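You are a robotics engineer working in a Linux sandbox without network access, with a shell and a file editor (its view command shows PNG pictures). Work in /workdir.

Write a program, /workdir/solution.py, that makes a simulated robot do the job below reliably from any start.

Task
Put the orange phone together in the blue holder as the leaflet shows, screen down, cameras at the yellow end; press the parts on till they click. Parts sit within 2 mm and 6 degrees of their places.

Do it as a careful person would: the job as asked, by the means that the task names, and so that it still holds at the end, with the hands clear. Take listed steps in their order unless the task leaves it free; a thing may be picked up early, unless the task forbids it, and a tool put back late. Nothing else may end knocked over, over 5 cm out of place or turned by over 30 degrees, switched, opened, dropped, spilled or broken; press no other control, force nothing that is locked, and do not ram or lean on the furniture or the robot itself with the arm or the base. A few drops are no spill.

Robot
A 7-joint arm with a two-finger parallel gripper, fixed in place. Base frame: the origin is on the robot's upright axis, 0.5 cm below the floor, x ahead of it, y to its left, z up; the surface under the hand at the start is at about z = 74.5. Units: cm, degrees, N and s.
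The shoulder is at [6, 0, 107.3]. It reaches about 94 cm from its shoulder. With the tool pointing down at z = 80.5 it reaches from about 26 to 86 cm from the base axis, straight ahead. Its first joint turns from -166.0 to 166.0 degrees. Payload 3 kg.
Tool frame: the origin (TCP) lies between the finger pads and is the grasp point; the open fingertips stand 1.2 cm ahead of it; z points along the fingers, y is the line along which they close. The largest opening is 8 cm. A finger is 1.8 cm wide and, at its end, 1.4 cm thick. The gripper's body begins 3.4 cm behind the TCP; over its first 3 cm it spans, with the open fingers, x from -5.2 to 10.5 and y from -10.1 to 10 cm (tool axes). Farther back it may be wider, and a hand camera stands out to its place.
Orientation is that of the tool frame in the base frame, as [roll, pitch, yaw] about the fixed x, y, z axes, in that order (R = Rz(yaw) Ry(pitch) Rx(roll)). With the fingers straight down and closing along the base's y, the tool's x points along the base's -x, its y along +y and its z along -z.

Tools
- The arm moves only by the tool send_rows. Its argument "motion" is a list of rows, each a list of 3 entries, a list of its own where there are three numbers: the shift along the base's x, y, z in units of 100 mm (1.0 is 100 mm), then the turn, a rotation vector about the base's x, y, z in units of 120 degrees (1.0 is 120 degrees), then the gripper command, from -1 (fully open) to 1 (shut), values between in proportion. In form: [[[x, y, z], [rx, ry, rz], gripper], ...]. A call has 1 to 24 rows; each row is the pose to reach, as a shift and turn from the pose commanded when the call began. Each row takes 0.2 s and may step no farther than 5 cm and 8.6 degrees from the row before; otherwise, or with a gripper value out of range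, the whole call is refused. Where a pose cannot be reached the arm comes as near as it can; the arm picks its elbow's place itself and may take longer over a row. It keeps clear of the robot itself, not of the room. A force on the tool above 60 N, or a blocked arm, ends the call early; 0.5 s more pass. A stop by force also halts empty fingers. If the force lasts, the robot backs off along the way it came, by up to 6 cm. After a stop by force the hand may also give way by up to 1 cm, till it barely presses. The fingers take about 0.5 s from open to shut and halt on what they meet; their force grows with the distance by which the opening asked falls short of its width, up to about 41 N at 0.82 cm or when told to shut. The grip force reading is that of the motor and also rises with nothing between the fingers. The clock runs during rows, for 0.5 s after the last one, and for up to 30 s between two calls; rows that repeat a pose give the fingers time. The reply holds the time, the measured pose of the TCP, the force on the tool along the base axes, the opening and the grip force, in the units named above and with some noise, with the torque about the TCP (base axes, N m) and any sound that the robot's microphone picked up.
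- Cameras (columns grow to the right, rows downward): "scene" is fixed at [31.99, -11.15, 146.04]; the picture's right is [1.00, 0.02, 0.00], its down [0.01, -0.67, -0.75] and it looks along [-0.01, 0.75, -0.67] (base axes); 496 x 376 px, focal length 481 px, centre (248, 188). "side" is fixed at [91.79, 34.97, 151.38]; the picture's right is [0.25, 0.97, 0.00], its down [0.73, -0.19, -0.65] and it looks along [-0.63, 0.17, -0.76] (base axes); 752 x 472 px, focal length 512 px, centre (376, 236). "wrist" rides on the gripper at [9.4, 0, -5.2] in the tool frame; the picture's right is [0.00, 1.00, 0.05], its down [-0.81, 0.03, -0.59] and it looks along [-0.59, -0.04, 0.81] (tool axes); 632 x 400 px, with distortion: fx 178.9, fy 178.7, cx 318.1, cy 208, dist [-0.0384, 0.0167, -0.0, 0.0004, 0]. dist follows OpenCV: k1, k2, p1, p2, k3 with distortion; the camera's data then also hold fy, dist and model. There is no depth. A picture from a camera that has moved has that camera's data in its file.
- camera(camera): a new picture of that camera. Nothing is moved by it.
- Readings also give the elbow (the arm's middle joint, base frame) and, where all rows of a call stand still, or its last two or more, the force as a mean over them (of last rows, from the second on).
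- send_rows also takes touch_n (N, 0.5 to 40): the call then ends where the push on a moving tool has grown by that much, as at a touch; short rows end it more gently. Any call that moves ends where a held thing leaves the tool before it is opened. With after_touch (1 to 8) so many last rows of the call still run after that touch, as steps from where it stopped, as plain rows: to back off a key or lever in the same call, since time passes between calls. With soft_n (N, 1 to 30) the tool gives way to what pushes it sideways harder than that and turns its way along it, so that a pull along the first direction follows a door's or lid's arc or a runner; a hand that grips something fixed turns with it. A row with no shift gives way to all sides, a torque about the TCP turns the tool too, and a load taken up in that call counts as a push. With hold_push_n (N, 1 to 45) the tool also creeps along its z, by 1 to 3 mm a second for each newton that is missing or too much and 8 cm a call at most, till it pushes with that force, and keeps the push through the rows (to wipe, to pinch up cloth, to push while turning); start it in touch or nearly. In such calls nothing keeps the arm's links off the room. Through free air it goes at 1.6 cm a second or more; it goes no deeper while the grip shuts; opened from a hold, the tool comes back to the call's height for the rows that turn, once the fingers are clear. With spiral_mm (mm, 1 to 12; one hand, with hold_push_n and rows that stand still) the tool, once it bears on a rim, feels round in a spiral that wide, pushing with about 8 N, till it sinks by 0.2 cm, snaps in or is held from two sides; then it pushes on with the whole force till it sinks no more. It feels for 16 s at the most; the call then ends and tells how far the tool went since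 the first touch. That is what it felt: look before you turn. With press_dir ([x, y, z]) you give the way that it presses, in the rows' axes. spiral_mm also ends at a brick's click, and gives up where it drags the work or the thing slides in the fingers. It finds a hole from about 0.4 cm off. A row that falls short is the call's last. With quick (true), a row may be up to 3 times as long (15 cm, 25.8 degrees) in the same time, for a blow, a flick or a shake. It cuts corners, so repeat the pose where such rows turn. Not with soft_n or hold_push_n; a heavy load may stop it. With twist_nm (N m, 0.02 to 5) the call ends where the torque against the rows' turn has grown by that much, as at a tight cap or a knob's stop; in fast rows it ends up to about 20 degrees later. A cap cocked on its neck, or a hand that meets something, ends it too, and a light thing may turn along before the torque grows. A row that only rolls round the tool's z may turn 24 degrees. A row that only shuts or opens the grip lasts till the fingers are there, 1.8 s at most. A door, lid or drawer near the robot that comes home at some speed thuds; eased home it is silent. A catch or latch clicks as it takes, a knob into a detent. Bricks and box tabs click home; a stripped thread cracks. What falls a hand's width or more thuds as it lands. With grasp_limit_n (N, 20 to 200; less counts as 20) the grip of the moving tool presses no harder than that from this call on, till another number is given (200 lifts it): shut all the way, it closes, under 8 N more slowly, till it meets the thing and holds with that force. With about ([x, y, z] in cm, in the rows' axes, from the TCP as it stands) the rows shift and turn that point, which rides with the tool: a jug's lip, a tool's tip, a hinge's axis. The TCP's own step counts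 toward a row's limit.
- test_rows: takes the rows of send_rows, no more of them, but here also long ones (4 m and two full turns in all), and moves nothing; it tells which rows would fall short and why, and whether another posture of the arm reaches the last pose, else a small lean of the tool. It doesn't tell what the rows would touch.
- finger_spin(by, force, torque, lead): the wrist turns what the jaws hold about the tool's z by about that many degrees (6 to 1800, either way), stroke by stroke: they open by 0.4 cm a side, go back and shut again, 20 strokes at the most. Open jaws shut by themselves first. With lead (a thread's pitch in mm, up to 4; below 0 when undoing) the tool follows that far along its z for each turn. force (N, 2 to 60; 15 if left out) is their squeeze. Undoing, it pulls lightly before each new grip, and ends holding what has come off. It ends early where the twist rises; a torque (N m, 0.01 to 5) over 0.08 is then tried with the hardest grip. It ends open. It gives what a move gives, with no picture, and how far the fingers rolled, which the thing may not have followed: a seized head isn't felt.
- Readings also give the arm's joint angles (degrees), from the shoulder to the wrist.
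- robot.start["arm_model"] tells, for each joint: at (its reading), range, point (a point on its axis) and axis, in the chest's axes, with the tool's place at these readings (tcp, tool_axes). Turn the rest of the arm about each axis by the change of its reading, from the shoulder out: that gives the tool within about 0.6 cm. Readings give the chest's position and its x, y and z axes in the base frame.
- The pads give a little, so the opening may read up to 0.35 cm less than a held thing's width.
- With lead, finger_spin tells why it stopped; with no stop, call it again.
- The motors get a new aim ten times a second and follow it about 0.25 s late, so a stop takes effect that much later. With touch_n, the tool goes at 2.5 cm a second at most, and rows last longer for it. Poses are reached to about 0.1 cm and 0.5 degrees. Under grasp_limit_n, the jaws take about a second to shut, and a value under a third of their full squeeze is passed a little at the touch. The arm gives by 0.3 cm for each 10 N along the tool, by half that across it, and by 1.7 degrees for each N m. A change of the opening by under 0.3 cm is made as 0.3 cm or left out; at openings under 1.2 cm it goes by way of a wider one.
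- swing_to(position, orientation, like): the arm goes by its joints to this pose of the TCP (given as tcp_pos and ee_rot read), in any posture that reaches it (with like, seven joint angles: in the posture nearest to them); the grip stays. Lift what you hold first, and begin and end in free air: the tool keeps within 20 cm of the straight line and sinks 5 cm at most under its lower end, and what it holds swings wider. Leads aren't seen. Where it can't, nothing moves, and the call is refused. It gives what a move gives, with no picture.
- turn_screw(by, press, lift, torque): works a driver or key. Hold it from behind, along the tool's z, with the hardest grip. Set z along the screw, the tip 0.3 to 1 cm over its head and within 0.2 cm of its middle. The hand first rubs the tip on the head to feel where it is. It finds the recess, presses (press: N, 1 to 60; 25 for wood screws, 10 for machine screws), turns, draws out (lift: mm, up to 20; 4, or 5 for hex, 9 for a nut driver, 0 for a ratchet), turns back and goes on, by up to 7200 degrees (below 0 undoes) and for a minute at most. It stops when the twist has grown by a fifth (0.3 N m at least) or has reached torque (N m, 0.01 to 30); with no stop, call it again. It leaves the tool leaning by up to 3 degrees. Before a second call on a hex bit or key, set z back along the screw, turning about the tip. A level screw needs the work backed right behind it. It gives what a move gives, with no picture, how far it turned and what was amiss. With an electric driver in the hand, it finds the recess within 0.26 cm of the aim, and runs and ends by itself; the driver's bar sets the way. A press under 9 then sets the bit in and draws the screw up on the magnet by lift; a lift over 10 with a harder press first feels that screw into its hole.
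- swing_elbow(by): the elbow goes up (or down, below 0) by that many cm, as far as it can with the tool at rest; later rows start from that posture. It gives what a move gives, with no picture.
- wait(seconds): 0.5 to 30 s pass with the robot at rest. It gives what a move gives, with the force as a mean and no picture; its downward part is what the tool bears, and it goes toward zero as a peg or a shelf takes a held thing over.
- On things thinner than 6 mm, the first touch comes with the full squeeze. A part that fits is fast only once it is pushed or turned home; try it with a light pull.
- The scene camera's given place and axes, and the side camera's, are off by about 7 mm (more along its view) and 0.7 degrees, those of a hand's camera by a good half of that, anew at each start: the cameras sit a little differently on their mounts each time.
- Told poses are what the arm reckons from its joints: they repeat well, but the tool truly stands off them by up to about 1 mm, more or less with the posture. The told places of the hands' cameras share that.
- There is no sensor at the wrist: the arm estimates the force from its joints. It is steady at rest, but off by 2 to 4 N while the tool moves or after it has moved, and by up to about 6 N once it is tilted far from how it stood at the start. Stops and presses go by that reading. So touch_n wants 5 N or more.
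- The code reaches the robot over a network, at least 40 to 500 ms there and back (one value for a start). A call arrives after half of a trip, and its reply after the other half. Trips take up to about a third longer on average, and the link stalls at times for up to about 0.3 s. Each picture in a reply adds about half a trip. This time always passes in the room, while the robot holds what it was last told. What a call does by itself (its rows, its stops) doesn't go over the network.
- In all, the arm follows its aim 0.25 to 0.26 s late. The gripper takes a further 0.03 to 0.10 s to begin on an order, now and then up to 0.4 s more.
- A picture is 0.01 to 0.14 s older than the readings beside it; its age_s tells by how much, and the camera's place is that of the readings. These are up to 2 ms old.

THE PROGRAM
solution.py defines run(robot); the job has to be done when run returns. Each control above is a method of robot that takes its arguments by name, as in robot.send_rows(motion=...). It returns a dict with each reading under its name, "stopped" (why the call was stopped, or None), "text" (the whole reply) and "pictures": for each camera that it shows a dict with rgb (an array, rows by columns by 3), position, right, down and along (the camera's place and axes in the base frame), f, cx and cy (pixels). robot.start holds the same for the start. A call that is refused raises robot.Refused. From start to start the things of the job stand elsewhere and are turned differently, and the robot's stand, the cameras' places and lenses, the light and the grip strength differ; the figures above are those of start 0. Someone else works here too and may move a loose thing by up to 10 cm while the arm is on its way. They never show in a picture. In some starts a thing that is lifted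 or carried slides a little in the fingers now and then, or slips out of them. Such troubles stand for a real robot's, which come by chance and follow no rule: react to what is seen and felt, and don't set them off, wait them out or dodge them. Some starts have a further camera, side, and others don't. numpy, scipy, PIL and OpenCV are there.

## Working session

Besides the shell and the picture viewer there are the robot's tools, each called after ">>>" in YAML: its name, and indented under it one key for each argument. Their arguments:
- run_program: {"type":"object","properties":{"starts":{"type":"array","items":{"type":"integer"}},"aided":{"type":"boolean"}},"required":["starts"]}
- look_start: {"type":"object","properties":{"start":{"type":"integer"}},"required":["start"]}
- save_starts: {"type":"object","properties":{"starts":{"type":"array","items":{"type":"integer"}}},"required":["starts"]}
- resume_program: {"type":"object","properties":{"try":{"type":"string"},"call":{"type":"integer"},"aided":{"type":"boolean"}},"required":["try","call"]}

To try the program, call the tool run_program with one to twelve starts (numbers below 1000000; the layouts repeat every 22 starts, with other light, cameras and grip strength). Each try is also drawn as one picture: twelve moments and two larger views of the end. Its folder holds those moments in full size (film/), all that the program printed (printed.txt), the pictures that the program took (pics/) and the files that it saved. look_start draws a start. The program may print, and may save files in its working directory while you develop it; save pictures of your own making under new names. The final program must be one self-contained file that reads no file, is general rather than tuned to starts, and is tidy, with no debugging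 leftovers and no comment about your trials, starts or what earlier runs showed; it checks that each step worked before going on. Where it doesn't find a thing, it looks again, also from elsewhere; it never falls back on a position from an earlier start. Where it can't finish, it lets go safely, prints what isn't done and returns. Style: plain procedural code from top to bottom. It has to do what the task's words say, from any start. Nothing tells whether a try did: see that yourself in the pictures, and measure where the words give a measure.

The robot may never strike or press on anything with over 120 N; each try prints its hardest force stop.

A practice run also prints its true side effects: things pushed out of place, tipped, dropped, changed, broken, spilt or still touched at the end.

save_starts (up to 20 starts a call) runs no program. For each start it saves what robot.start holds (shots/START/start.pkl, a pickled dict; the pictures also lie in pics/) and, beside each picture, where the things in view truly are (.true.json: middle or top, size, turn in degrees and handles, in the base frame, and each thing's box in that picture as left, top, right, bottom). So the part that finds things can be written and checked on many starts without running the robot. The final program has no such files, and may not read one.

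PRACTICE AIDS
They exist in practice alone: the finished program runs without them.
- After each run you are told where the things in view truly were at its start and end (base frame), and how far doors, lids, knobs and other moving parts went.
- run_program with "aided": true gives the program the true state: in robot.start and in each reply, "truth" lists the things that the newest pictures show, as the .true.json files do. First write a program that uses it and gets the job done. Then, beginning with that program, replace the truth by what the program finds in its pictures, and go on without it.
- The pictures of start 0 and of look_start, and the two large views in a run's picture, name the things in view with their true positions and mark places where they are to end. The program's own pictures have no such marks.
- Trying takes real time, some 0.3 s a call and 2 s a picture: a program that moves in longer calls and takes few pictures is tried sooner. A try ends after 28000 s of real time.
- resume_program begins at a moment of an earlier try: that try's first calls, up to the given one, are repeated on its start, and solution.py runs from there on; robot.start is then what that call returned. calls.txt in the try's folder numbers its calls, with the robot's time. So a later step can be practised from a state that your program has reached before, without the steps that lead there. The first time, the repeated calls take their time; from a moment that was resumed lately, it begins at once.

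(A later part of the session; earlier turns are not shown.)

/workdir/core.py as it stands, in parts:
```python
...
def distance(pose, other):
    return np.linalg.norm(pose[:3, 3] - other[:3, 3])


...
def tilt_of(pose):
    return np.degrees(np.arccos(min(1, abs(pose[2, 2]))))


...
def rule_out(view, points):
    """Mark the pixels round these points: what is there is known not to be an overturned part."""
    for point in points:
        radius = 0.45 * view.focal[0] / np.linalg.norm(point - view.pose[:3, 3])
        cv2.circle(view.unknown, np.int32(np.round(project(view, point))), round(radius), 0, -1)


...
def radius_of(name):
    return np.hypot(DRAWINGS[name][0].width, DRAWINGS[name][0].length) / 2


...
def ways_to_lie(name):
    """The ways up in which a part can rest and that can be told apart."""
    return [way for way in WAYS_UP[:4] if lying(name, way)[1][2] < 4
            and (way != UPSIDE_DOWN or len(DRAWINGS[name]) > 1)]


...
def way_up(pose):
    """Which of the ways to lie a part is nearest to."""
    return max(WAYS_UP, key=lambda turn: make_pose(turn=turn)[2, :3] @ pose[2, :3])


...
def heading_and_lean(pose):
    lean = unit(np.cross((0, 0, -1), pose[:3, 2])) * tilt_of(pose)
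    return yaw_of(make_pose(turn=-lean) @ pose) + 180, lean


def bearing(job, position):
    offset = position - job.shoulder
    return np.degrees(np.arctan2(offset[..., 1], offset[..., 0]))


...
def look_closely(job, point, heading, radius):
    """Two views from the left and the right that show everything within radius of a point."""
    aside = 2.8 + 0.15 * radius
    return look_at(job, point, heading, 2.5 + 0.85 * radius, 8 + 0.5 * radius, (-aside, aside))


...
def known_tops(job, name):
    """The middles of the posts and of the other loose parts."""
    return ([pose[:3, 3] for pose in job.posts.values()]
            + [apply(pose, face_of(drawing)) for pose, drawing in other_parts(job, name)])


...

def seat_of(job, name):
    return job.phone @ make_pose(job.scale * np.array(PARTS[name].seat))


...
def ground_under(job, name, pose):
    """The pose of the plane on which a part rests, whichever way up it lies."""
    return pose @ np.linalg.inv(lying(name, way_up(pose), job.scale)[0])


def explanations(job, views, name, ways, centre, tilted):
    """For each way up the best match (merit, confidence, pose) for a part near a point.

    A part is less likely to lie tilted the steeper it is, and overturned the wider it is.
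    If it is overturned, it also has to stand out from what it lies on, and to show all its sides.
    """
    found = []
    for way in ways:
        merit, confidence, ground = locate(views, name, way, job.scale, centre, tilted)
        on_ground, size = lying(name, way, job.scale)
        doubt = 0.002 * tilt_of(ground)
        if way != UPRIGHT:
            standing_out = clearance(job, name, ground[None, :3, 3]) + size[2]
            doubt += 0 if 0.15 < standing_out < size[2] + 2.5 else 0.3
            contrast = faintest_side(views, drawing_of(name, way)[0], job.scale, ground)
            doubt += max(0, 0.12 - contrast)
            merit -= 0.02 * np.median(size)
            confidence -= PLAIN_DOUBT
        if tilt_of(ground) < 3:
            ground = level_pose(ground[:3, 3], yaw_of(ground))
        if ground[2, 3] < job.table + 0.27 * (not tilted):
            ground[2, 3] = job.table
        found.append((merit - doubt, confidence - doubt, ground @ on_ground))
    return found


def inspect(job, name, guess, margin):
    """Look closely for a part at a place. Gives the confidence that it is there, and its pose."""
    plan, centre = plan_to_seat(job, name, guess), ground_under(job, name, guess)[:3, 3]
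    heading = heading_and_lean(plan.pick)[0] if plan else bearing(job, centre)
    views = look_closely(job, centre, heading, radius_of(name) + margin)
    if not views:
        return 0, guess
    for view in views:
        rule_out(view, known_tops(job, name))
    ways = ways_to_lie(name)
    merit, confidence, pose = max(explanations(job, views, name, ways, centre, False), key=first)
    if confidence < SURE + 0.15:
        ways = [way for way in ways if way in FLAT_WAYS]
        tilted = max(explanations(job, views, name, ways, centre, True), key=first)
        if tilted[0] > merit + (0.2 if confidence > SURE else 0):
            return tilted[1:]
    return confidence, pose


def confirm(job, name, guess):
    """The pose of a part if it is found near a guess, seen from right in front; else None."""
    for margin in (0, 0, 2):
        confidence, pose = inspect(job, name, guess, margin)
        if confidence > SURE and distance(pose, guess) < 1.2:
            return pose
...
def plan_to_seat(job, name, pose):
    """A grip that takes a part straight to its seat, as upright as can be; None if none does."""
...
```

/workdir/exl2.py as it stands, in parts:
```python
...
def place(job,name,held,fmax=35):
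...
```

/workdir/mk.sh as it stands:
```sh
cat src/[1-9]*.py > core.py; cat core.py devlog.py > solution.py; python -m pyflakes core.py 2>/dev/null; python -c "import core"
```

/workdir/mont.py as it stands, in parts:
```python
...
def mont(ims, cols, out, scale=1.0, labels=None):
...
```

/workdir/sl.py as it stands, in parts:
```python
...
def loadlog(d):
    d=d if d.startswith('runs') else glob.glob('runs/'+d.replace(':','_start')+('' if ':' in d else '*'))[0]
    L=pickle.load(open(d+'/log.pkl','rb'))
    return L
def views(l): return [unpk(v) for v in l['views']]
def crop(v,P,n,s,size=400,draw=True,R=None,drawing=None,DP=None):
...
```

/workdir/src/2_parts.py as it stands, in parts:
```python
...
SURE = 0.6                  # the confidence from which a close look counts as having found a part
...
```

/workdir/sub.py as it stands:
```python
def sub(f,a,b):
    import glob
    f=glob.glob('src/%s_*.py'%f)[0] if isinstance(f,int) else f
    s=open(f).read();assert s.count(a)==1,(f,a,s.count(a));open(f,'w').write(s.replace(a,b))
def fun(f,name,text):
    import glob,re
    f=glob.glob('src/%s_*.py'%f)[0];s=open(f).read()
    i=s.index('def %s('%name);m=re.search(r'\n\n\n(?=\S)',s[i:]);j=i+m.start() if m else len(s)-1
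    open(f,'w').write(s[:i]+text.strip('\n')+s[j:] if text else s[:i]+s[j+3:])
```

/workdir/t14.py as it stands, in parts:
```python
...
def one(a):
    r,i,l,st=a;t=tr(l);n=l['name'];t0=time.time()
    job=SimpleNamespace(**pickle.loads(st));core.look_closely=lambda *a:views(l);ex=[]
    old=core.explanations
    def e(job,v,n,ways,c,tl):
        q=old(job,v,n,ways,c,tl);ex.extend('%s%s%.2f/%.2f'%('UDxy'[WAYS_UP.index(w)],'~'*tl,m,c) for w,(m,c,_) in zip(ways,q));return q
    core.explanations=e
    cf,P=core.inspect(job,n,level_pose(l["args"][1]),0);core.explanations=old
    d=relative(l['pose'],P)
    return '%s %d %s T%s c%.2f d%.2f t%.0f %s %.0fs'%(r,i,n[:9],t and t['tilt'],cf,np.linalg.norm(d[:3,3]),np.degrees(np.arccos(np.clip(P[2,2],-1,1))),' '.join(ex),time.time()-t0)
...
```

>>> resume_program:
  try: "054_start1037"
  call: 984
  aided: true

```text
start 1037: the program ran to its end; ended at 2324 s after 410 calls; force stops 2, the hardest at 68 N; side effects: ph rest r was pushed out of place; picture: runs/059_start1037/film.png
truly, at the start (base frame, cm): screen frame middle [30.6, 70.3, 75.3], turned -66.0 degrees; orange flex strip middle [62.1, 44.2, 75.5], turned 150.0 degrees; green main board middle [60.8, 52.3, 75.3], turned 120.0 degrees; blue charge board middle [54.6, 46.1, 75.4], turned -37.0 degrees; black earpiece middle [70.4, 44.2, 75.4], turned 138.0 degrees; silver memory module middle [74.5, 40.0, 75.3], turned -44.0 degrees; copper heat spreader middle [78.9, 35.7, 75.3], turned 118.0 degrees; large black camera middle [66.3, 40.1, 75.4], turned -46.0 degrees; small gold camera middle [70.2, 27.4, 75.4], turned -68.0 degrees; round vibration motor middle [74.5, 31.5, 75.4], turned -46.0 degrees; white loudspeaker middle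 [62.3, 36.5, 75.4], turned 135.0 degrees; yellow-edged battery middle [29.5, 79.3, 75.2], turned -59.0 degrees; charging coil middle [21.8, 74.7, 75.1], turned 118.0 degrees; orange back shell middle [20.2, 84.2, 75.3], turned 136.0 degrees; lens cover middle [66.0, 31.5, 75.4], turned -50.0 degrees; round fingerprint reader middle [70.4, 35.8, 75.3], turned -59.0 degrees
truly, at the end (base frame, cm): screen frame middle [47.4, 60.6, 75.9], turned -51.0 degrees; orange flex strip middle [46.6, 60.0, 76.2], turned 128.0 degrees; green main board middle [50.5, 63.1, 76.0], turned -51.0 degrees; blue charge board middle [43.5, 57.5, 76.1], turned -51.0 degrees; black earpiece middle [52.3, 62.6, 76.3], turned 128.0 degrees; silver memory module middle [50.9, 61.8, 76.3], turned -52.0 degrees; copper heat spreader middle [49.5, 63.6, 76.2], turned 129.0 degrees; large black camera middle [50.3, 65.0, 76.4], turned -141.0 degrees; small gold camera middle [54.3, 23.9, 74.4], turned -59.0 degrees; round vibration motor middle [60.4, 28.8, 75.4], turned -47.0 degrees; white loudspeaker middle [48.3, 33.9, 75.4], turned 136.0 degrees; yellow-edged battery middle [29.5, 79.3, 75.2], turned -59.0 degrees; charging coil middle [21.8, 74.7, 75.1], turned 118.0 degrees; orange back shell middle [20.2, 84.2, 75.3], turned 136.0 degrees; lens cover middle [50.9, 28.6, 74.3], turned -49.0 degrees; round fingerprint reader middle [56.4, 33.1, 75.3], turned -62.0 degrees
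large camera: the fingers met something beside it
large camera: it is not in the fingers
large camera: the fingers met something beside it
large camera: the fingers met something beside it
large camera: the fingers met something beside it
large camera: the fingers met something beside it
large camera: the fingers met something beside it
large camera: it is not in the fingers
```

```bash
cd /workdir && grep -v "gf \|phone" runs/059_start1037/log.txt | cut -c1-170
```

```text
== large camera call 984 t 1616.7
  loc 1  U0.06/0.27 D0.89/0.77 x0.76/0.56 y0.74/0.54 (38.32 51.03 74.01) -29.3 tilt 180   T[38.3, 51.0] -29/180 z[73.4, 74.0]
  take 1000 off 0.2 -0.3 0.0 open 1.10/1.21 lean 27 wrist 3
  letgo 1005 0.5 -0.1 10.5 [-2.3, 1.0, 1.4]
  loc 3  U0.72/0.58 D0.38/0.25 x0.57/0.45 y0.57/0.45 U~0.80/0.63 D~0.53/0.41 (35.08 54.19 73.45) -28.3 tilt 14   T[35.1, 54.2] 62/0 z[73.5, 74.0]
  take 1031 off 0.7 0.1 13.2 open 1.60/1.21 lean 14 wrist -91
  letgo 1031 -27.6 33.7 12.8 [-2.3, 2.2, -0.3]
  ** 1035 large camera: the fingers met something beside it
  loc 5  U0.75/0.57 D0.77/0.64 x0.46/0.33 y0.53/0.41 U~0.88/0.65 D~0.75/0.63 (35.06 54.25 74.01) -27.3 tilt 180   T[35.1, 54.2] 62/0 z[73.5, 74.0]
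  take 1055 off 0.8 -0.6 0.5 open 0.00/1.66 lean 27 wrist 61
  letgo 1055 -24.5 30.4 0.5 [-1.2, 0.6, 6.0]
  ** 1059 large camera: it is not in the fingers
  loc 7  U0.79/0.62 D0.66/0.53 x0.56/0.43 y0.56/0.43 U~0.83/0.64 D~0.63/0.50 (34.48 56.02 73.45) 0.6 tilt 0   T[34.4, 55.9] 93/0 z[73.5, 74.0]
  loc 8  U0.79/0.59 D0.79/0.66 x0.61/0.48 y0.65/0.53 U~0.93/0.70 D~0.78/0.65 (34.46 55.82 73.50) -0.7 tilt 16   T[34.4, 55.9] 93/0 z[73.5, 74.0]
  take 1084 off 0.1 -0.2 13.0 open 1.60/1.21 lean 16 wrist 25
  letgo 1084 -45.3 8.0 13.0 [-2.0, 1.6, 0.7]
  ** 1088 large camera: the fingers met something beside it
  loc 10  U0.74/0.58 D0.69/0.56 x0.63/0.47 y0.66/0.48 U~0.87/0.64 D~0.71/0.59 (34.42 55.81 73.46) 1.3 tilt 15   T[34.4, 55.9] 93/0 z[73.5, 74.0]
  take 1112 off -2.3 1.4 1.1 open 1.50/1.66 lean 15 wrist 179
  letgo 1116 0.1 0.1 0.2 [-2.2, 3.0, 2.0]
  loc 12  U0.67/0.55 D0.40/0.28 x0.53/0.38 y0.50/0.42 U~0.84/0.66 D~0.42/0.29 (34.25 50.16 73.45) 27.1 tilt 18   T[34.3, 50.2] 35/0 z[73.5, 74.0]
  take 1142 off -0.1 0.3 13.9 open 1.60/1.21 lean 18 wrist 148
  letgo 1142 29.0 33.3 13.3 [-1.4, 1.0, -0.8]
  ** 1146 large camera: the fingers met something beside it
  loc 14  U0.67/0.57 D0.69/0.57 x0.27/0.15 y0.27/0.14 U~0.79/0.64 D~0.58/0.45 (34.31 50.08 73.57) 31.0 tilt 15   T[34.3, 50.2] 35/0 z[73.5, 74.0]
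  take 1171 off -2.3 0.9 1.0 open 1.58/1.72 lean 15 wrist 196
  letgo 1175 0.2 0.7 1.1 [-2.3, 2.0, 1.0]
  loc 16  U0.68/0.58 D0.66/0.54 x0.53/0.39 y0.55/0.41 U~0.79/0.62 D~0.70/0.57 (34.63 54.40 73.45) 36.7 tilt 16   T[34.7, 54.4] -49/0 z[73.5, 74.0]
  take 1200 off -0.2 0.4 13.4 open 1.56/1.21 lean 16 wrist 155
  letgo 1200 -32.0 32.9 12.9 [-1.0, 1.2, -0.5]
  ** 1204 large camera: the fingers met something beside it
  loc 18  U0.71/0.56 D0.72/0.60 x0.54/0.41 y0.61/0.48 U~0.79/0.63 D~0.68/0.55 (34.63 54.44 73.46) 40.6 tilt 12   T[34.7, 54.4] -49/0 z[73.5, 74.0]
  take 1228 off -1.0 -0.1 2.1 open 1.52/1.66 lean 12 wrist 189
  letgo 1232 -0.4 0.5 0.1 [-1.9, 0.7, 1.6]
  loc 20  U0.64/0.54 D0.69/0.56 x0.62/0.44 y0.47/0.34 U~0.77/0.60 D~0.73/0.60 (34.09 50.17 73.45) -41.8 tilt 17   T[34.1, 50.3] -134/0 z[73.5, 74.0]
  loc 21  U0.69/0.55 D0.72/0.59 x0.18/0.05 y0.60/0.48 U~0.85/0.65 D~0.73/0.60 (34.08 50.22 73.53) -47.1 tilt 14   T[34.1, 50.3] -134/0 z[73.5, 74.0]
  take 1261 off 0.0 -0.1 12.1 open 1.60/1.21 lean 14 wrist 161
  letgo 1261 27.9 31.5 12.5 [-1.0, 1.2, -1.8]
  ** 1265 large camera: the fingers met something beside it
  loc 23  U0.72/0.58 D0.72/0.60 x0.54/0.41 y0.54/0.41 U~0.84/0.67 D~0.68/0.55 (34.06 50.29 73.45) -43.5 tilt 11   T[34.1, 50.3] -134/0 z[73.5, 74.0]
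  take 1290 off 3.3 -1.6 1.2 open 1.12/1.49 lean 11 wrist 181
  letgo 1294 0.1 0.4 1.4 [-0.9, 0.3, 1.5]
  loc 25  U0.70/0.56 D0.67/0.54 x0.67/0.48 y0.66/0.48 U~0.84/0.64 D~0.61/0.48 (34.55 54.22 73.45) -36.5 tilt 18   T[34.6, 54.3] -127/0 z[73.5, 74.0]
  take 1320 off -0.3 0.4 11.4 open 1.60/1.21 lean 18 wrist 172
  letgo 1320 -29.3 62.0 10.8 [-1.4, 0.8, 0.3]
  ** 1324 large camera: the fingers met something beside it
  loc 27  U0.69/0.53 D0.77/0.64 x0.68/0.53 y0.67/0.52 U~0.84/0.65 D~0.77/0.65 (34.56 54.33 74.01) -37.4 tilt 180   T[34.6, 54.3] -127/0 z[73.5, 74.0]
    ! 1344 ['stopped in row 1: the force on the tool passed its limit at '] (34.67 53.87 75.00) -67.5
  take 1345 off -0.6 -0.5 0.1 open 1.38/1.66 lean 27 wrist 51
  letgo 1346 -29.6 26.1 29.1 [-1.8, 0.1, -1.4]
  ** 1350 large camera: it is not in the fingers
  loc 29  U0.76/0.61 D0.40/0.28 x0.28/0.17 y0.31/0.18 U~0.79/0.61 D~0.43/0.31 (34.44 55.51 73.45) 37.9 tilt 0   T[34.5, 55.4] -143/0 z[73.4, 74.0]
  take 1363 off -0.6 0.2 0.5 open 1.10/1.21 lean 0 wrist -25
  hand 30  | 0.29 y-0.4 r0.0 | 0.53 y-0.3 r0.0 (50.36 65.12 77.20) -51.2  T[50.3, 65.1] -141/0 z[77.2, 77.8]
  letgo 1377 -0.1 0.6 0.5 [-0.7, 0.5, 3.2]
  seat large camera: 0.78/0.62 0.6 -0.0 1.1 0.9 T 0.1 -0.9 0.0 0
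  touch 1388 0.7 lean 0
    ! 1390 ['heard: snap'] (50.24 65.23 77.83) -141.4
  push 1392  6/2:0.7 12/3:-0.7 19/3:-0.8 -1/0:0.4
cpu 29.442933838
```

```bash
cd /workdir && cat > t47.py <<'E'
from sl import *
ims=[]
def add(l):
    for v in views(l):
        a=crop(v,l['pose'],l['name'],l['scale'],310,R=1.15,draw=False);ims.append(np.uint8(255*(a/255.)**.7))
L=loadlog('059');add(L[3]);add(L[16])
for r in ('054:1023','054:1008','051:1021','054:2001'):
    L=loadlog(r);add([l for l in L if l['tag']=='l large camera'][0])
mont(ims,4,'v/a.png',1,['']*len(ims))
E
python t47.py; for r in runs/05[14]*; do grep -A3 "== large camera" $r/log.txt | grep -m1 loc | awk '{printf "%s %s | ",$3,$4}'; done
```

```text
U1.20/0.76 D-0.03/-0.12 | U1.26/0.77 D0.52/0.42 | U1.05/0.72 D0.08/-0.01 | U1.03/0.73 D0.57/0.47 | U1.23/0.74 D0.36/0.26 | U1.28/0.83 D0.38/0.29 | U1.25/0.85 D0.48/0.39 | U1.13/0.80 D0.35/0.25 | U1.17/0.72 D0.27/0.18 | U1.24/0.80 D0.26/0.16 | U1.05/0.69 D0.43/0.34 | U1.23/0.78 D0.25/0.16 | U0.20/0.23 D0.39/0.30 | U1.27/0.82 D0.31/0.22 | U1.15/0.75 D0.35/0.26 | U1.04/0.70 D0.08/-0.01 | U1.12/0.75 D0.28/0.18 | 
```

View /workdir/v/a.png

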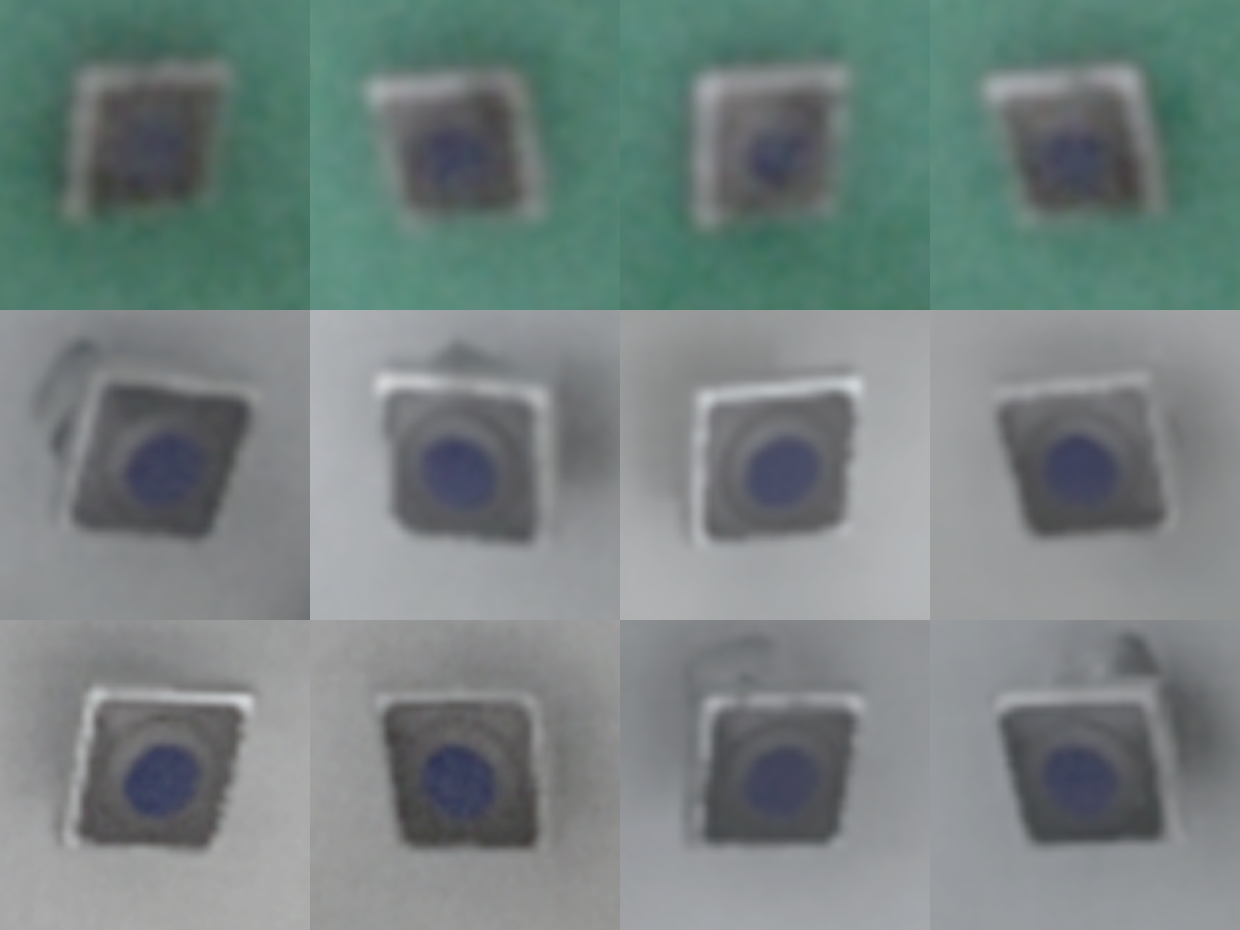

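```bash
cd /workdir && python - <<'E'
from sub import *
sub(7,'''        doubt = 0.002 * tilt_of(ground)
''','''        confidence, doubt = (3 * confidence + merit) / 4, 0.002 * tilt_of(ground)
''')
sub(7,"merit -= 0.02 * np.median(size)","merit -= 0.1 + 0.02 * np.median(size)")
fun(7,'inspect','''
def inspect(job, name, guess, margin):
    """Look closely for a part at a place. Gives the confidence that it is there, and its pose.

    A part that matches lying level counts as tilted only if that matches much better.
    """
    plan, centre = plan_to_seat(job, name, guess), ground_under(job, name, guess)[:3, 3]
    heading = heading_and_lean(plan.pick)[0] if plan else bearing(job, centre)
    views = look_closely(job, centre, heading, radius_of(name) + margin)
    if not views:
        return 0, guess
    for view in views:
        rule_out(view, known_tops(job, name))
    ways = ways_to_lie(name)
    level = max(explanations(job, views, name, ways, centre, False), key=first)
    if level.confidence > SURE + 0.25:
        return level.confidence, level.pose
    ways = [way for way in ways if way in FLAT_WAYS]
    tilted = max(explanations(job, views, name, ways, centre, True), key=first)
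    if way_up(tilted.pose) == way_up(level.pose) and distance(tilted.pose, level.pose) < 0.5:
        level = level._replace(confidence=max(level.confidence, tilted.confidence))
    best = tilted if tilted.merit > level.merit + 0.2 * (level.confidence > SURE) else level
    return best.confidence, best.pose
''')
sub(7,'''        found.append((merit - doubt,''','''        found.append(Match(merit - doubt,''')
sub(7,'''def seat_of(job''','''Match = namedtuple("Match", "merit confidence pose")


def seat_of(job''')
sub(7,"For each way up the best match (merit, confidence, pose) for a part near a point.","For each way up the best match for a part near a point.")
E
sh mk.sh; grep "loc.*T\[.*/\([5-9]\|[1-6][0-9]\) z" runs/0[2-5]*/log.txt | awk '{print $1,$3}' | sed 's/runs\///; s/_start/:/; s/\/log.txt://' | awk '{a[$1]=a[$1]","$2} END{for(k in a) print k, substr(a[k],2)}' | sort; python t14.py 059:1037 1,3,5,7,8,10,12,16,20,27 | cut -c1-150
```

```text
021:19 29,30,38
023:11 23,25
023:8 37
025:11 62,64,65,67,68,70,71,75,76,78
025:21 23,24,26,27,29,30
028:21 0,1,2
030:40 35
051:1035 23,24
051:74 23,24
059:1037 1 large cam T180 c0.77 d0.00 t180 U0.09/0.17 D0.80/0.77 x0.64/0.56 y0.63/0.55 U~0.11/0.26 D~0.79/0.77 1s
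059:1037 3 large cam T0 c0.65 d0.11 t0 U0.69/0.59 D0.29/0.26 x0.49/0.47 y0.48/0.46 U~0.78/0.65 D~0.43/0.40 1s
059:1037 5 large cam T0 c0.72 d0.57 t0 U0.76/0.62 D0.68/0.65 x0.38/0.36 y0.43/0.41 U~0.89/0.72 D~0.65/0.62 1s
059:1037 7 large cam T0 c0.70 d0.01 t0 U0.79/0.66 D0.55/0.52 x0.47/0.44 y0.46/0.43 U~0.86/0.70 D~0.53/0.51 1s
059:1037 8 large cam T0 c0.76 d0.18 t0 U0.78/0.64 D0.68/0.66 x0.52/0.50 y0.55/0.53 U~0.93/0.76 D~0.67/0.65 1s
059:1037 10 large cam T0 c0.70 d0.19 t0 U0.75/0.63 D0.58/0.56 x0.54/0.49 y0.55/0.49 U~0.87/0.70 D~0.62/0.59 1s
059:1037 12 large cam T0 c0.70 d0.16 t0 U0.66/0.57 D0.31/0.29 x0.42/0.39 y0.39/0.36 U~0.84/0.70 D~0.31/0.28 1s
059:1037 16 large cam T0 c0.66 d0.18 t0 U0.68/0.60 D0.58/0.55 x0.44/0.40 y0.45/0.42 U~0.79/0.66 D~0.59/0.57 1s
059:1037 20 large cam T0 c0.63 d0.17 t0 U0.64/0.56 D0.59/0.57 x0.52/0.45 y0.42/0.39 U~0.76/0.63 D~0.62/0.59 1s
059:1037 27 large cam T0 c0.70 d0.57 t0 U0.68/0.55 D0.67/0.64 x0.57/0.53 y0.59/0.55 U~0.84/0.70 D~0.67/0.65 1s
```

```bash
cd /workdir && python - <<'E'
from sub import *
sub('t14.py',"core.look_closely=","job.table=job.holder[2,3]-2.24*job.scale;job.posts=getattr(job,'posts',{});core.look_closely=")
E
python t14.py 025:11 62,64,75 025:21 23,26 030:40 35 051:1035 23,24 051:74 23,24 023:8 37 054:1037 44,100,155,161,168 029:3 4,6 | cut -c1-150; grep -h "loc 2[34] " runs/051_start1035/log.txt | cut -c1-170
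```

```text
025:11 62 battery T12 c0.53 d0.57 t33 U0.88/0.51 D-0.03/0.03 U~0.99/0.53 D~-0.35/-0.29 4s
025:11 64 battery T12 c0.99 d0.23 t12 U1.14/0.72 D0.21/0.27 U~1.55/0.99 D~0.29/0.35 3s
025:11 75 battery T12 c0.61 d0.02 t0 U1.00/0.61 D-0.33/-0.27 U~1.00/0.61 D~-0.19/-0.13 2s
025:21 23 screen fr T17 c0.96 d0.34 t17 U1.03/0.63 D0.14/0.21 U~1.49/0.96 D~0.44/0.51 5s
025:21 26 screen fr T17 c0.98 d0.16 t17 U0.97/0.58 D0.16/0.23 U~1.51/0.98 D~0.42/0.49 3s
030:40 35 flex stri T34 c0.90 d0.03 t32 U0.77/0.68 D0.48/0.45 y0.26/0.19 U~1.17/0.90 D~0.49/0.47 3s
051:1035 23 screen fr T5 c0.97 d0.00 t3 U1.49/0.97 D0.38/0.45 3s
051:1035 24 screen fr T5 c0.99 d0.00 t4 U1.50/0.99 D0.36/0.43 1s
051:74 23 screen fr T10 c0.83 d0.00 t11 U1.00/0.62 D0.10/0.16 U~1.34/0.83 D~-0.14/-0.08 3s
051:74 24 screen fr T10 c0.97 d0.00 t8 U1.38/0.84 D0.31/0.37 U~1.52/0.97 D~0.42/0.48 2s
023:8 37 main boar T8 c0.85 d0.01 t6 U1.04/0.70 D0.25/0.28 U~1.20/0.85 D~0.06/0.09 5s
054:1037 44 memory mo T0 c0.56 d0.00 t90 U0.18/0.33 D0.15/0.12 x0.58/0.56 y0.50/0.47 U~0.18/0.33 D~0.18/0.16 1s
054:1037 100 memory mo T1 c0.61 d0.01 t180 U0.13/0.24 D0.58/0.56 x0.42/0.46 y0.46/0.46 U~0.18/0.29 D~0.63/0.61 1s
054:1037 155 large cam T180 c0.72 d0.00 t180 U0.30/0.30 D0.74/0.71 x0.47/0.43 y0.23/0.23 U~0.44/0.38 D~0.74/0.72 1s
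054:1037 161 large cam T91 c0.78 d0.01 t90 U0.14/0.24 D0.24/0.21 x0.87/0.78 y0.86/0.78 U~0.08/0.11 D~0.44/0.42 1s
054:1037 168 large cam T90 c0.77 d0.11 t90 U0.25/0.29 D0.27/0.24 x0.84/0.77 y0.85/0.77 U~0.03/0.18 D~0.45/0.43 1s
029:3 4 loudspeak T180 c0.81 d0.00 t180 U0.44/0.31 D0.83/0.80 x0.51/0.49 y0.49/0.46 U~0.31/0.26 D~0.83/0.81 1s
029:3 6 loudspeak T90 c0.74 d0.02 t90 U0.26/0.19 D-0.17/-0.20 x0.90/0.74 y0.61/0.53 U~0.28/0.22 D~0.10/0.07 1s
  loc 23  U1.49/0.80 D0.47/0.48 (65.05 11.82 73.67) -92.3 tilt 3   T[65.0, 11.8] -93/5 z[73.2, 74.8]
  loc 24  U1.51/0.81 D0.46/0.47 (65.05 11.82 73.66) -92.4 tilt 4   T[65.0, 11.8] -93/5 z[73.2, 74.8]
```

```bash
cd /workdir && ls && wc -l src/*.py && cat mk.sh && cat devlog.py
```

```text
H.pkl
HP.pkl
a.py
an.py
b.py
ba.py
cal8.pkl
core.py
dev.py
devlog.py
e1.py
ex1.py
ex2.py
ex3.py
exl.py
exl2.py
exlib.py
f.sh
fin.py
fin2.py
flex.pkl
ld.py
log.txt
meas.py
mk.sh
mont.py
mr.sh
p.py
pics
rs.py
runs
shots
show.py
sl.py
sm.py
so.py
solution.py
src
src_v1
src_v2
start0
sub.py
t1.py
t10.py
t11.py
t12.py
t13.py
t14.py
t15.py
t16.py
t17.py
t18.py
t19.py
t2.py
t20.py
t21.py
t22.py
t23.py
t24.py
t25.py
t26.py
t27.py
t28.py
t29.py
t3.py
t30.py
t31.py
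t32.py
t33.py
t34.py
t35.py
t36.py
t37.py
t38.py
t39.py
t4.py
t40.py
t41.py
t42.py
t43.py
t44.py
t45.py
t46.py
t47.py
t5.py
t6.py
t7.py
t8.py
t9.py
tr.py
v
  130 src/1_head.py
   75 src/2_parts.py
   60 src/3_geom.py
  461 src/4_vision.py
  227 src/5_motion.py
  137 src/6_setup.py
  696 src/7_work.py
 1786 total
cat src/[1-9]*.py > core.py; cat core.py devlog.py > solution.py; python -m pyflakes core.py 2>/dev/null; python -c "import core"


# ---- development logging ----
import pickle, time
LOG=[];TXT=open('log.txt','w')
def say(*a): print(*a,file=TXT,flush=True)
def pk(v): return SimpleNamespace(**dict(vars(v),unknown=None,image=cv2.imencode('.png',np.clip(v.image,0,255).astype(np.uint8))[1],clear=np.packbits(v.clear>0)))
def keep(job,tag,views,**k): LOG.append(dict(tag=tag,views=[pk(v) for v in views],scale=job.scale,tool=job.pose,phone=job.phone,mounted=list(job.mounted),truth=D.truth,call=D.calls,**k));return len(LOG)-1
def mm(a): return ' '.join('%.1f'%(10*x) for x in a)
def ps(P): return '(%.2f %.2f %.2f) %.1f'%(*P[:3,3],yaw_of(P))
def tru(name):
    t=[t for n,t in D.truth.items() if all(w in n for w in name.split())]
    return ' T%s %.0f/%.0f z%s'%(t[0]['centre'][:2],t[0]['yaw'],t[0]['tilt'],t[0]['foot_top_z']) if t else ''
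D=SimpleNamespace(truth={},views=[],calls=0,tr='',job=None,states={})
def hook(f):
    old=globals()[f.__name__[2:]]
    globals()[f.__name__[2:]]=lambda *a,**k:f(old,*a,**k)
@hook
def h_take_view(old,job):
    v=old(job);D.views.append(v);D.views=D.views[-14:];return v
@hook
def h_send(old,job,steps,**k):
    old(job,steps,**k);t=job.reading['text'];D.job=job;D.gf=getattr(D,'gf',[])[-4:]+[(job.reading['opening'],job.reading['grasp_force'])]
    x=[l[:60] for l in t.split('\n') if l.startswith('heard') or 'reach' in l or (l.startswith('stopped') and 'as much as' not in l)]
    if x: say('    !',D.calls,x,ps(job.pose))
    D.tr+=' %.0f/%.0f:%.1f'%(job.reading['contact_force'][2],np.dot(job.reading['contact_force'],direction(bearing(job,job.pose[:3,3]))),(job.pose[2,3]-getattr(D,'z',0))*10)
@hook
def h_fit_camera(old,views,name,scale,guess):
    r=old(views,name,scale,guess);say('cal',keep(D.job,'c '+name,views,name=name,pose=r[2]),name,'%.2f s=%.4f'%r[:2],ps(r[2]),r[3][:3,3].round(2),turn_between(np.eye(4),r[3]).round(2),'f',views[0].focal[0]);return r
@hook
def h_explanations(old,job,views,name,ways,centre,tilted):
    r=old(job,views,name,ways,centre,tilted);D.iv=views,centre
    D.ex+=''.join(' %s%s%.2f/%.2f'%('UDxy'[WAYS_UP.index(w)],'~'*tilted,m,c) for w,(m,c,_) in zip(ways,r));return r
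@hook
def h_inspect(old,job,name,*a):
    D.ex='';D.iv=[],None;r=old(job,name,*a);m,t=miss_of(job,name,r[1])
    say('  loc',keep(job,'l '+name,D.iv[0],name=name,pose=r[1],args=(job.scale,D.iv[1])),D.ex,ps(r[1]),'tilt %.0f'%np.degrees(np.arccos(np.clip(r[1][2,2],-1,1))),('miss '+mm(m)+' %.1f'%t) if np.linalg.norm(m)<3 else '',tru(name));return r
@hook
def h_measure_phone(old,job,name):
    P=job.phone
    try: return old(job,name)
    finally: d=relative(P,job.phone);say('  phone',keep(job,'p '+name,D.views[-2:],name=name,pose=seat_of(job,name)),mm(d[:2,3]),'%.2f'%yaw_of(d),'share %.2f'%D.share)
@hook
def h_fit(old,*a):
    r=old(*a);D.share=r[0];return r
@hook
def h_sightings(old,job,spot,*a):
    r=old(job,spot,*a)
    if r: i=keep(job,'s '+r[0][1],D.views[-1:],name=r[0][1],pose=max(r,key=first)[2],spot=spot,holder=job.holder)
    if 0<len(r)<6: say('  sight',i,*['%.2f (%.1f %.1f)'%(c,*P[:2,3]) for c,_,P in r])
    return r
@hook
def h_survey(old,job):
    old(job);say('survey',{n:ps(p) for n,p in job.places.items()});say('leaflet',ps(relative(job.holder,job.leaflet)))
@hook
def h_take(old,job,plan):
    D.plan=plan;D.before=None
    try: D.plan=old(job,plan);D.before=take_view(job);return D.plan
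    finally: say('  take',D.calls,'off',mm((job.pose-plan.pick)[:3,3]),'open %.2f/%.2f'%(job.reading['opening'],plan.width),'lean %.0f wrist %.0f'%(tilt_of(plan.pick),wrist_turn(job,plan.pick)));D.tp=job.pose
@hook
def h_put_in(old,job,name,plan):
    before,after=D.before,take_view(job)
    a=fit([before],DRAWINGS[name],job.scale,D.tp@plan.held,(.02,.2,.02,2,.5,2));b=fit([after],DRAWINGS[name],job.scale,job.pose@plan.held,(.02,.2,.02,2,.5,2))
    o=''
    for (q,P),T in ((a,D.tp),(b,job.pose)): d=relative(T@plan.held,P);o+=' | %.2f y%.1f r%.1f'%(q,10*d[1,3],turn_between(np.eye(4),d)[0])
    say('  hand',keep(job,'h '+name,[before,after],name=name,pose=job.pose@plan.held,poses=[D.tp@plan.held,job.pose@plan.held],held=plan.held),o,ps(job.pose@plan.held),tru(name))
    return old(job,name,plan)
@hook
def h_let_go(old,job):
    say('  letgo',D.calls,mm(job.phone[:3,:3].T@(job.pose-D.plan.put)[:3,3]),job.reading['contact_force']);D.gf=[];old(job);say('   gf',D.gf)
@hook
def h_touch(old,job,*a):
    r=old(job,*a);say('  touch',D.calls,mm([r]),'lean %.0f'%tilt_of(job.pose));return r
@hook
def h_nudge(old,job,*a):
    D.tr='';old(job,*a);say('  nudge',D.calls,D.tr)
_print=print
def print(*a,**k):
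    _print(*a,**k)
    if not k: _print('  **',D.calls,*a,file=TXT,flush=True)
@hook
def h_wiggle(old,job,*a):
    z=job.pose[2,3];old(job,*a);say('  wiggle',a,mm([job.pose[2,3]-z]))
@hook
def h_fingertip_pose(old,*a):
    r=old(*a);D.z=r[2,3];D.fp=r;return r
@hook
def h_push(old,job,*a):
    D.tr='';z=job.pose[2,3];r=old(job,*a);say('  push',D.calls,D.tr);return r
@hook
def h_find(old,job,name):
    D.states[D.calls]=(D.calls,pickle.dumps({k:v for k,v in vars(job).items() if k not in('robot','reading')}));return old(job,name)
@hook
def h_mount(old,job,name):
    say('==',name,'call',D.calls,'t',job.reading['t']);D.states[name]=(D.calls,pickle.dumps({k:v for k,v in vars(job).items() if k not in('robot','reading')}))
    return old(job,name)
class Counting:
    def __init__(s,r): s.r=r;s.start=r.start;s.Refused=r.Refused
    def __getattr__(s,n):
        def f(**k):
            D.calls+=1;r=getattr(s.r,n)(**k)
            if n=='camera': D.truth={t['name']:t for t in r.get('truth') or []}
            return r
        return f
@hook
def h_run(old,robot):
    try: (resume if 'resume' in globals() else old)(Counting(robot))
    finally: pickle.dump(LOG,open('log.pkl','wb'));pickle.dump(D.states,open('states.pkl','wb'));say('cpu',time.process_time())
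@hook
def h_find(old,job,name):
    try: return old(job,name)
    except Trouble as t:
        if 'not found' in str(t): say('  LOST',name,tru(name));raise job.robot.Refused('lost')
        raise
@hook
def h_straighten(old,job,name):
    D.st=1
    try: old(job,name)
    finally: D.st=0
@hook
def h_locate(old,views,name,*a):
    r=old(views,name,*a)
    if getattr(D,'st',0):
        m,t=miss_of(D.job,name,r[2]);T=[t for n,t in D.truth.items() if all(w in n for w in name.split())];f=D.truth.get('screen frame')
        say('  seat %s: %.2f/%.2f'%(name,*r[:2]),mm(m),'%.1f'%t,*(['T',mm((np.subtract(T[0]['centre'],f['centre'])@D.job.phone[:3,:3]-D.job.scale*np.array(PARTS[name].seat))[:2]),wrap(T[0]['yaw']-f['yaw'],PARTS[name].period),T[0]['tilt']] if T and f else []))
    return r
@hook
def h_close_catches(old,job):
    c=D.calls;r=old(job)
    if D.calls>c: print('re-pressed',job.mounted[-1],open_catches(job),r)
    return r
```

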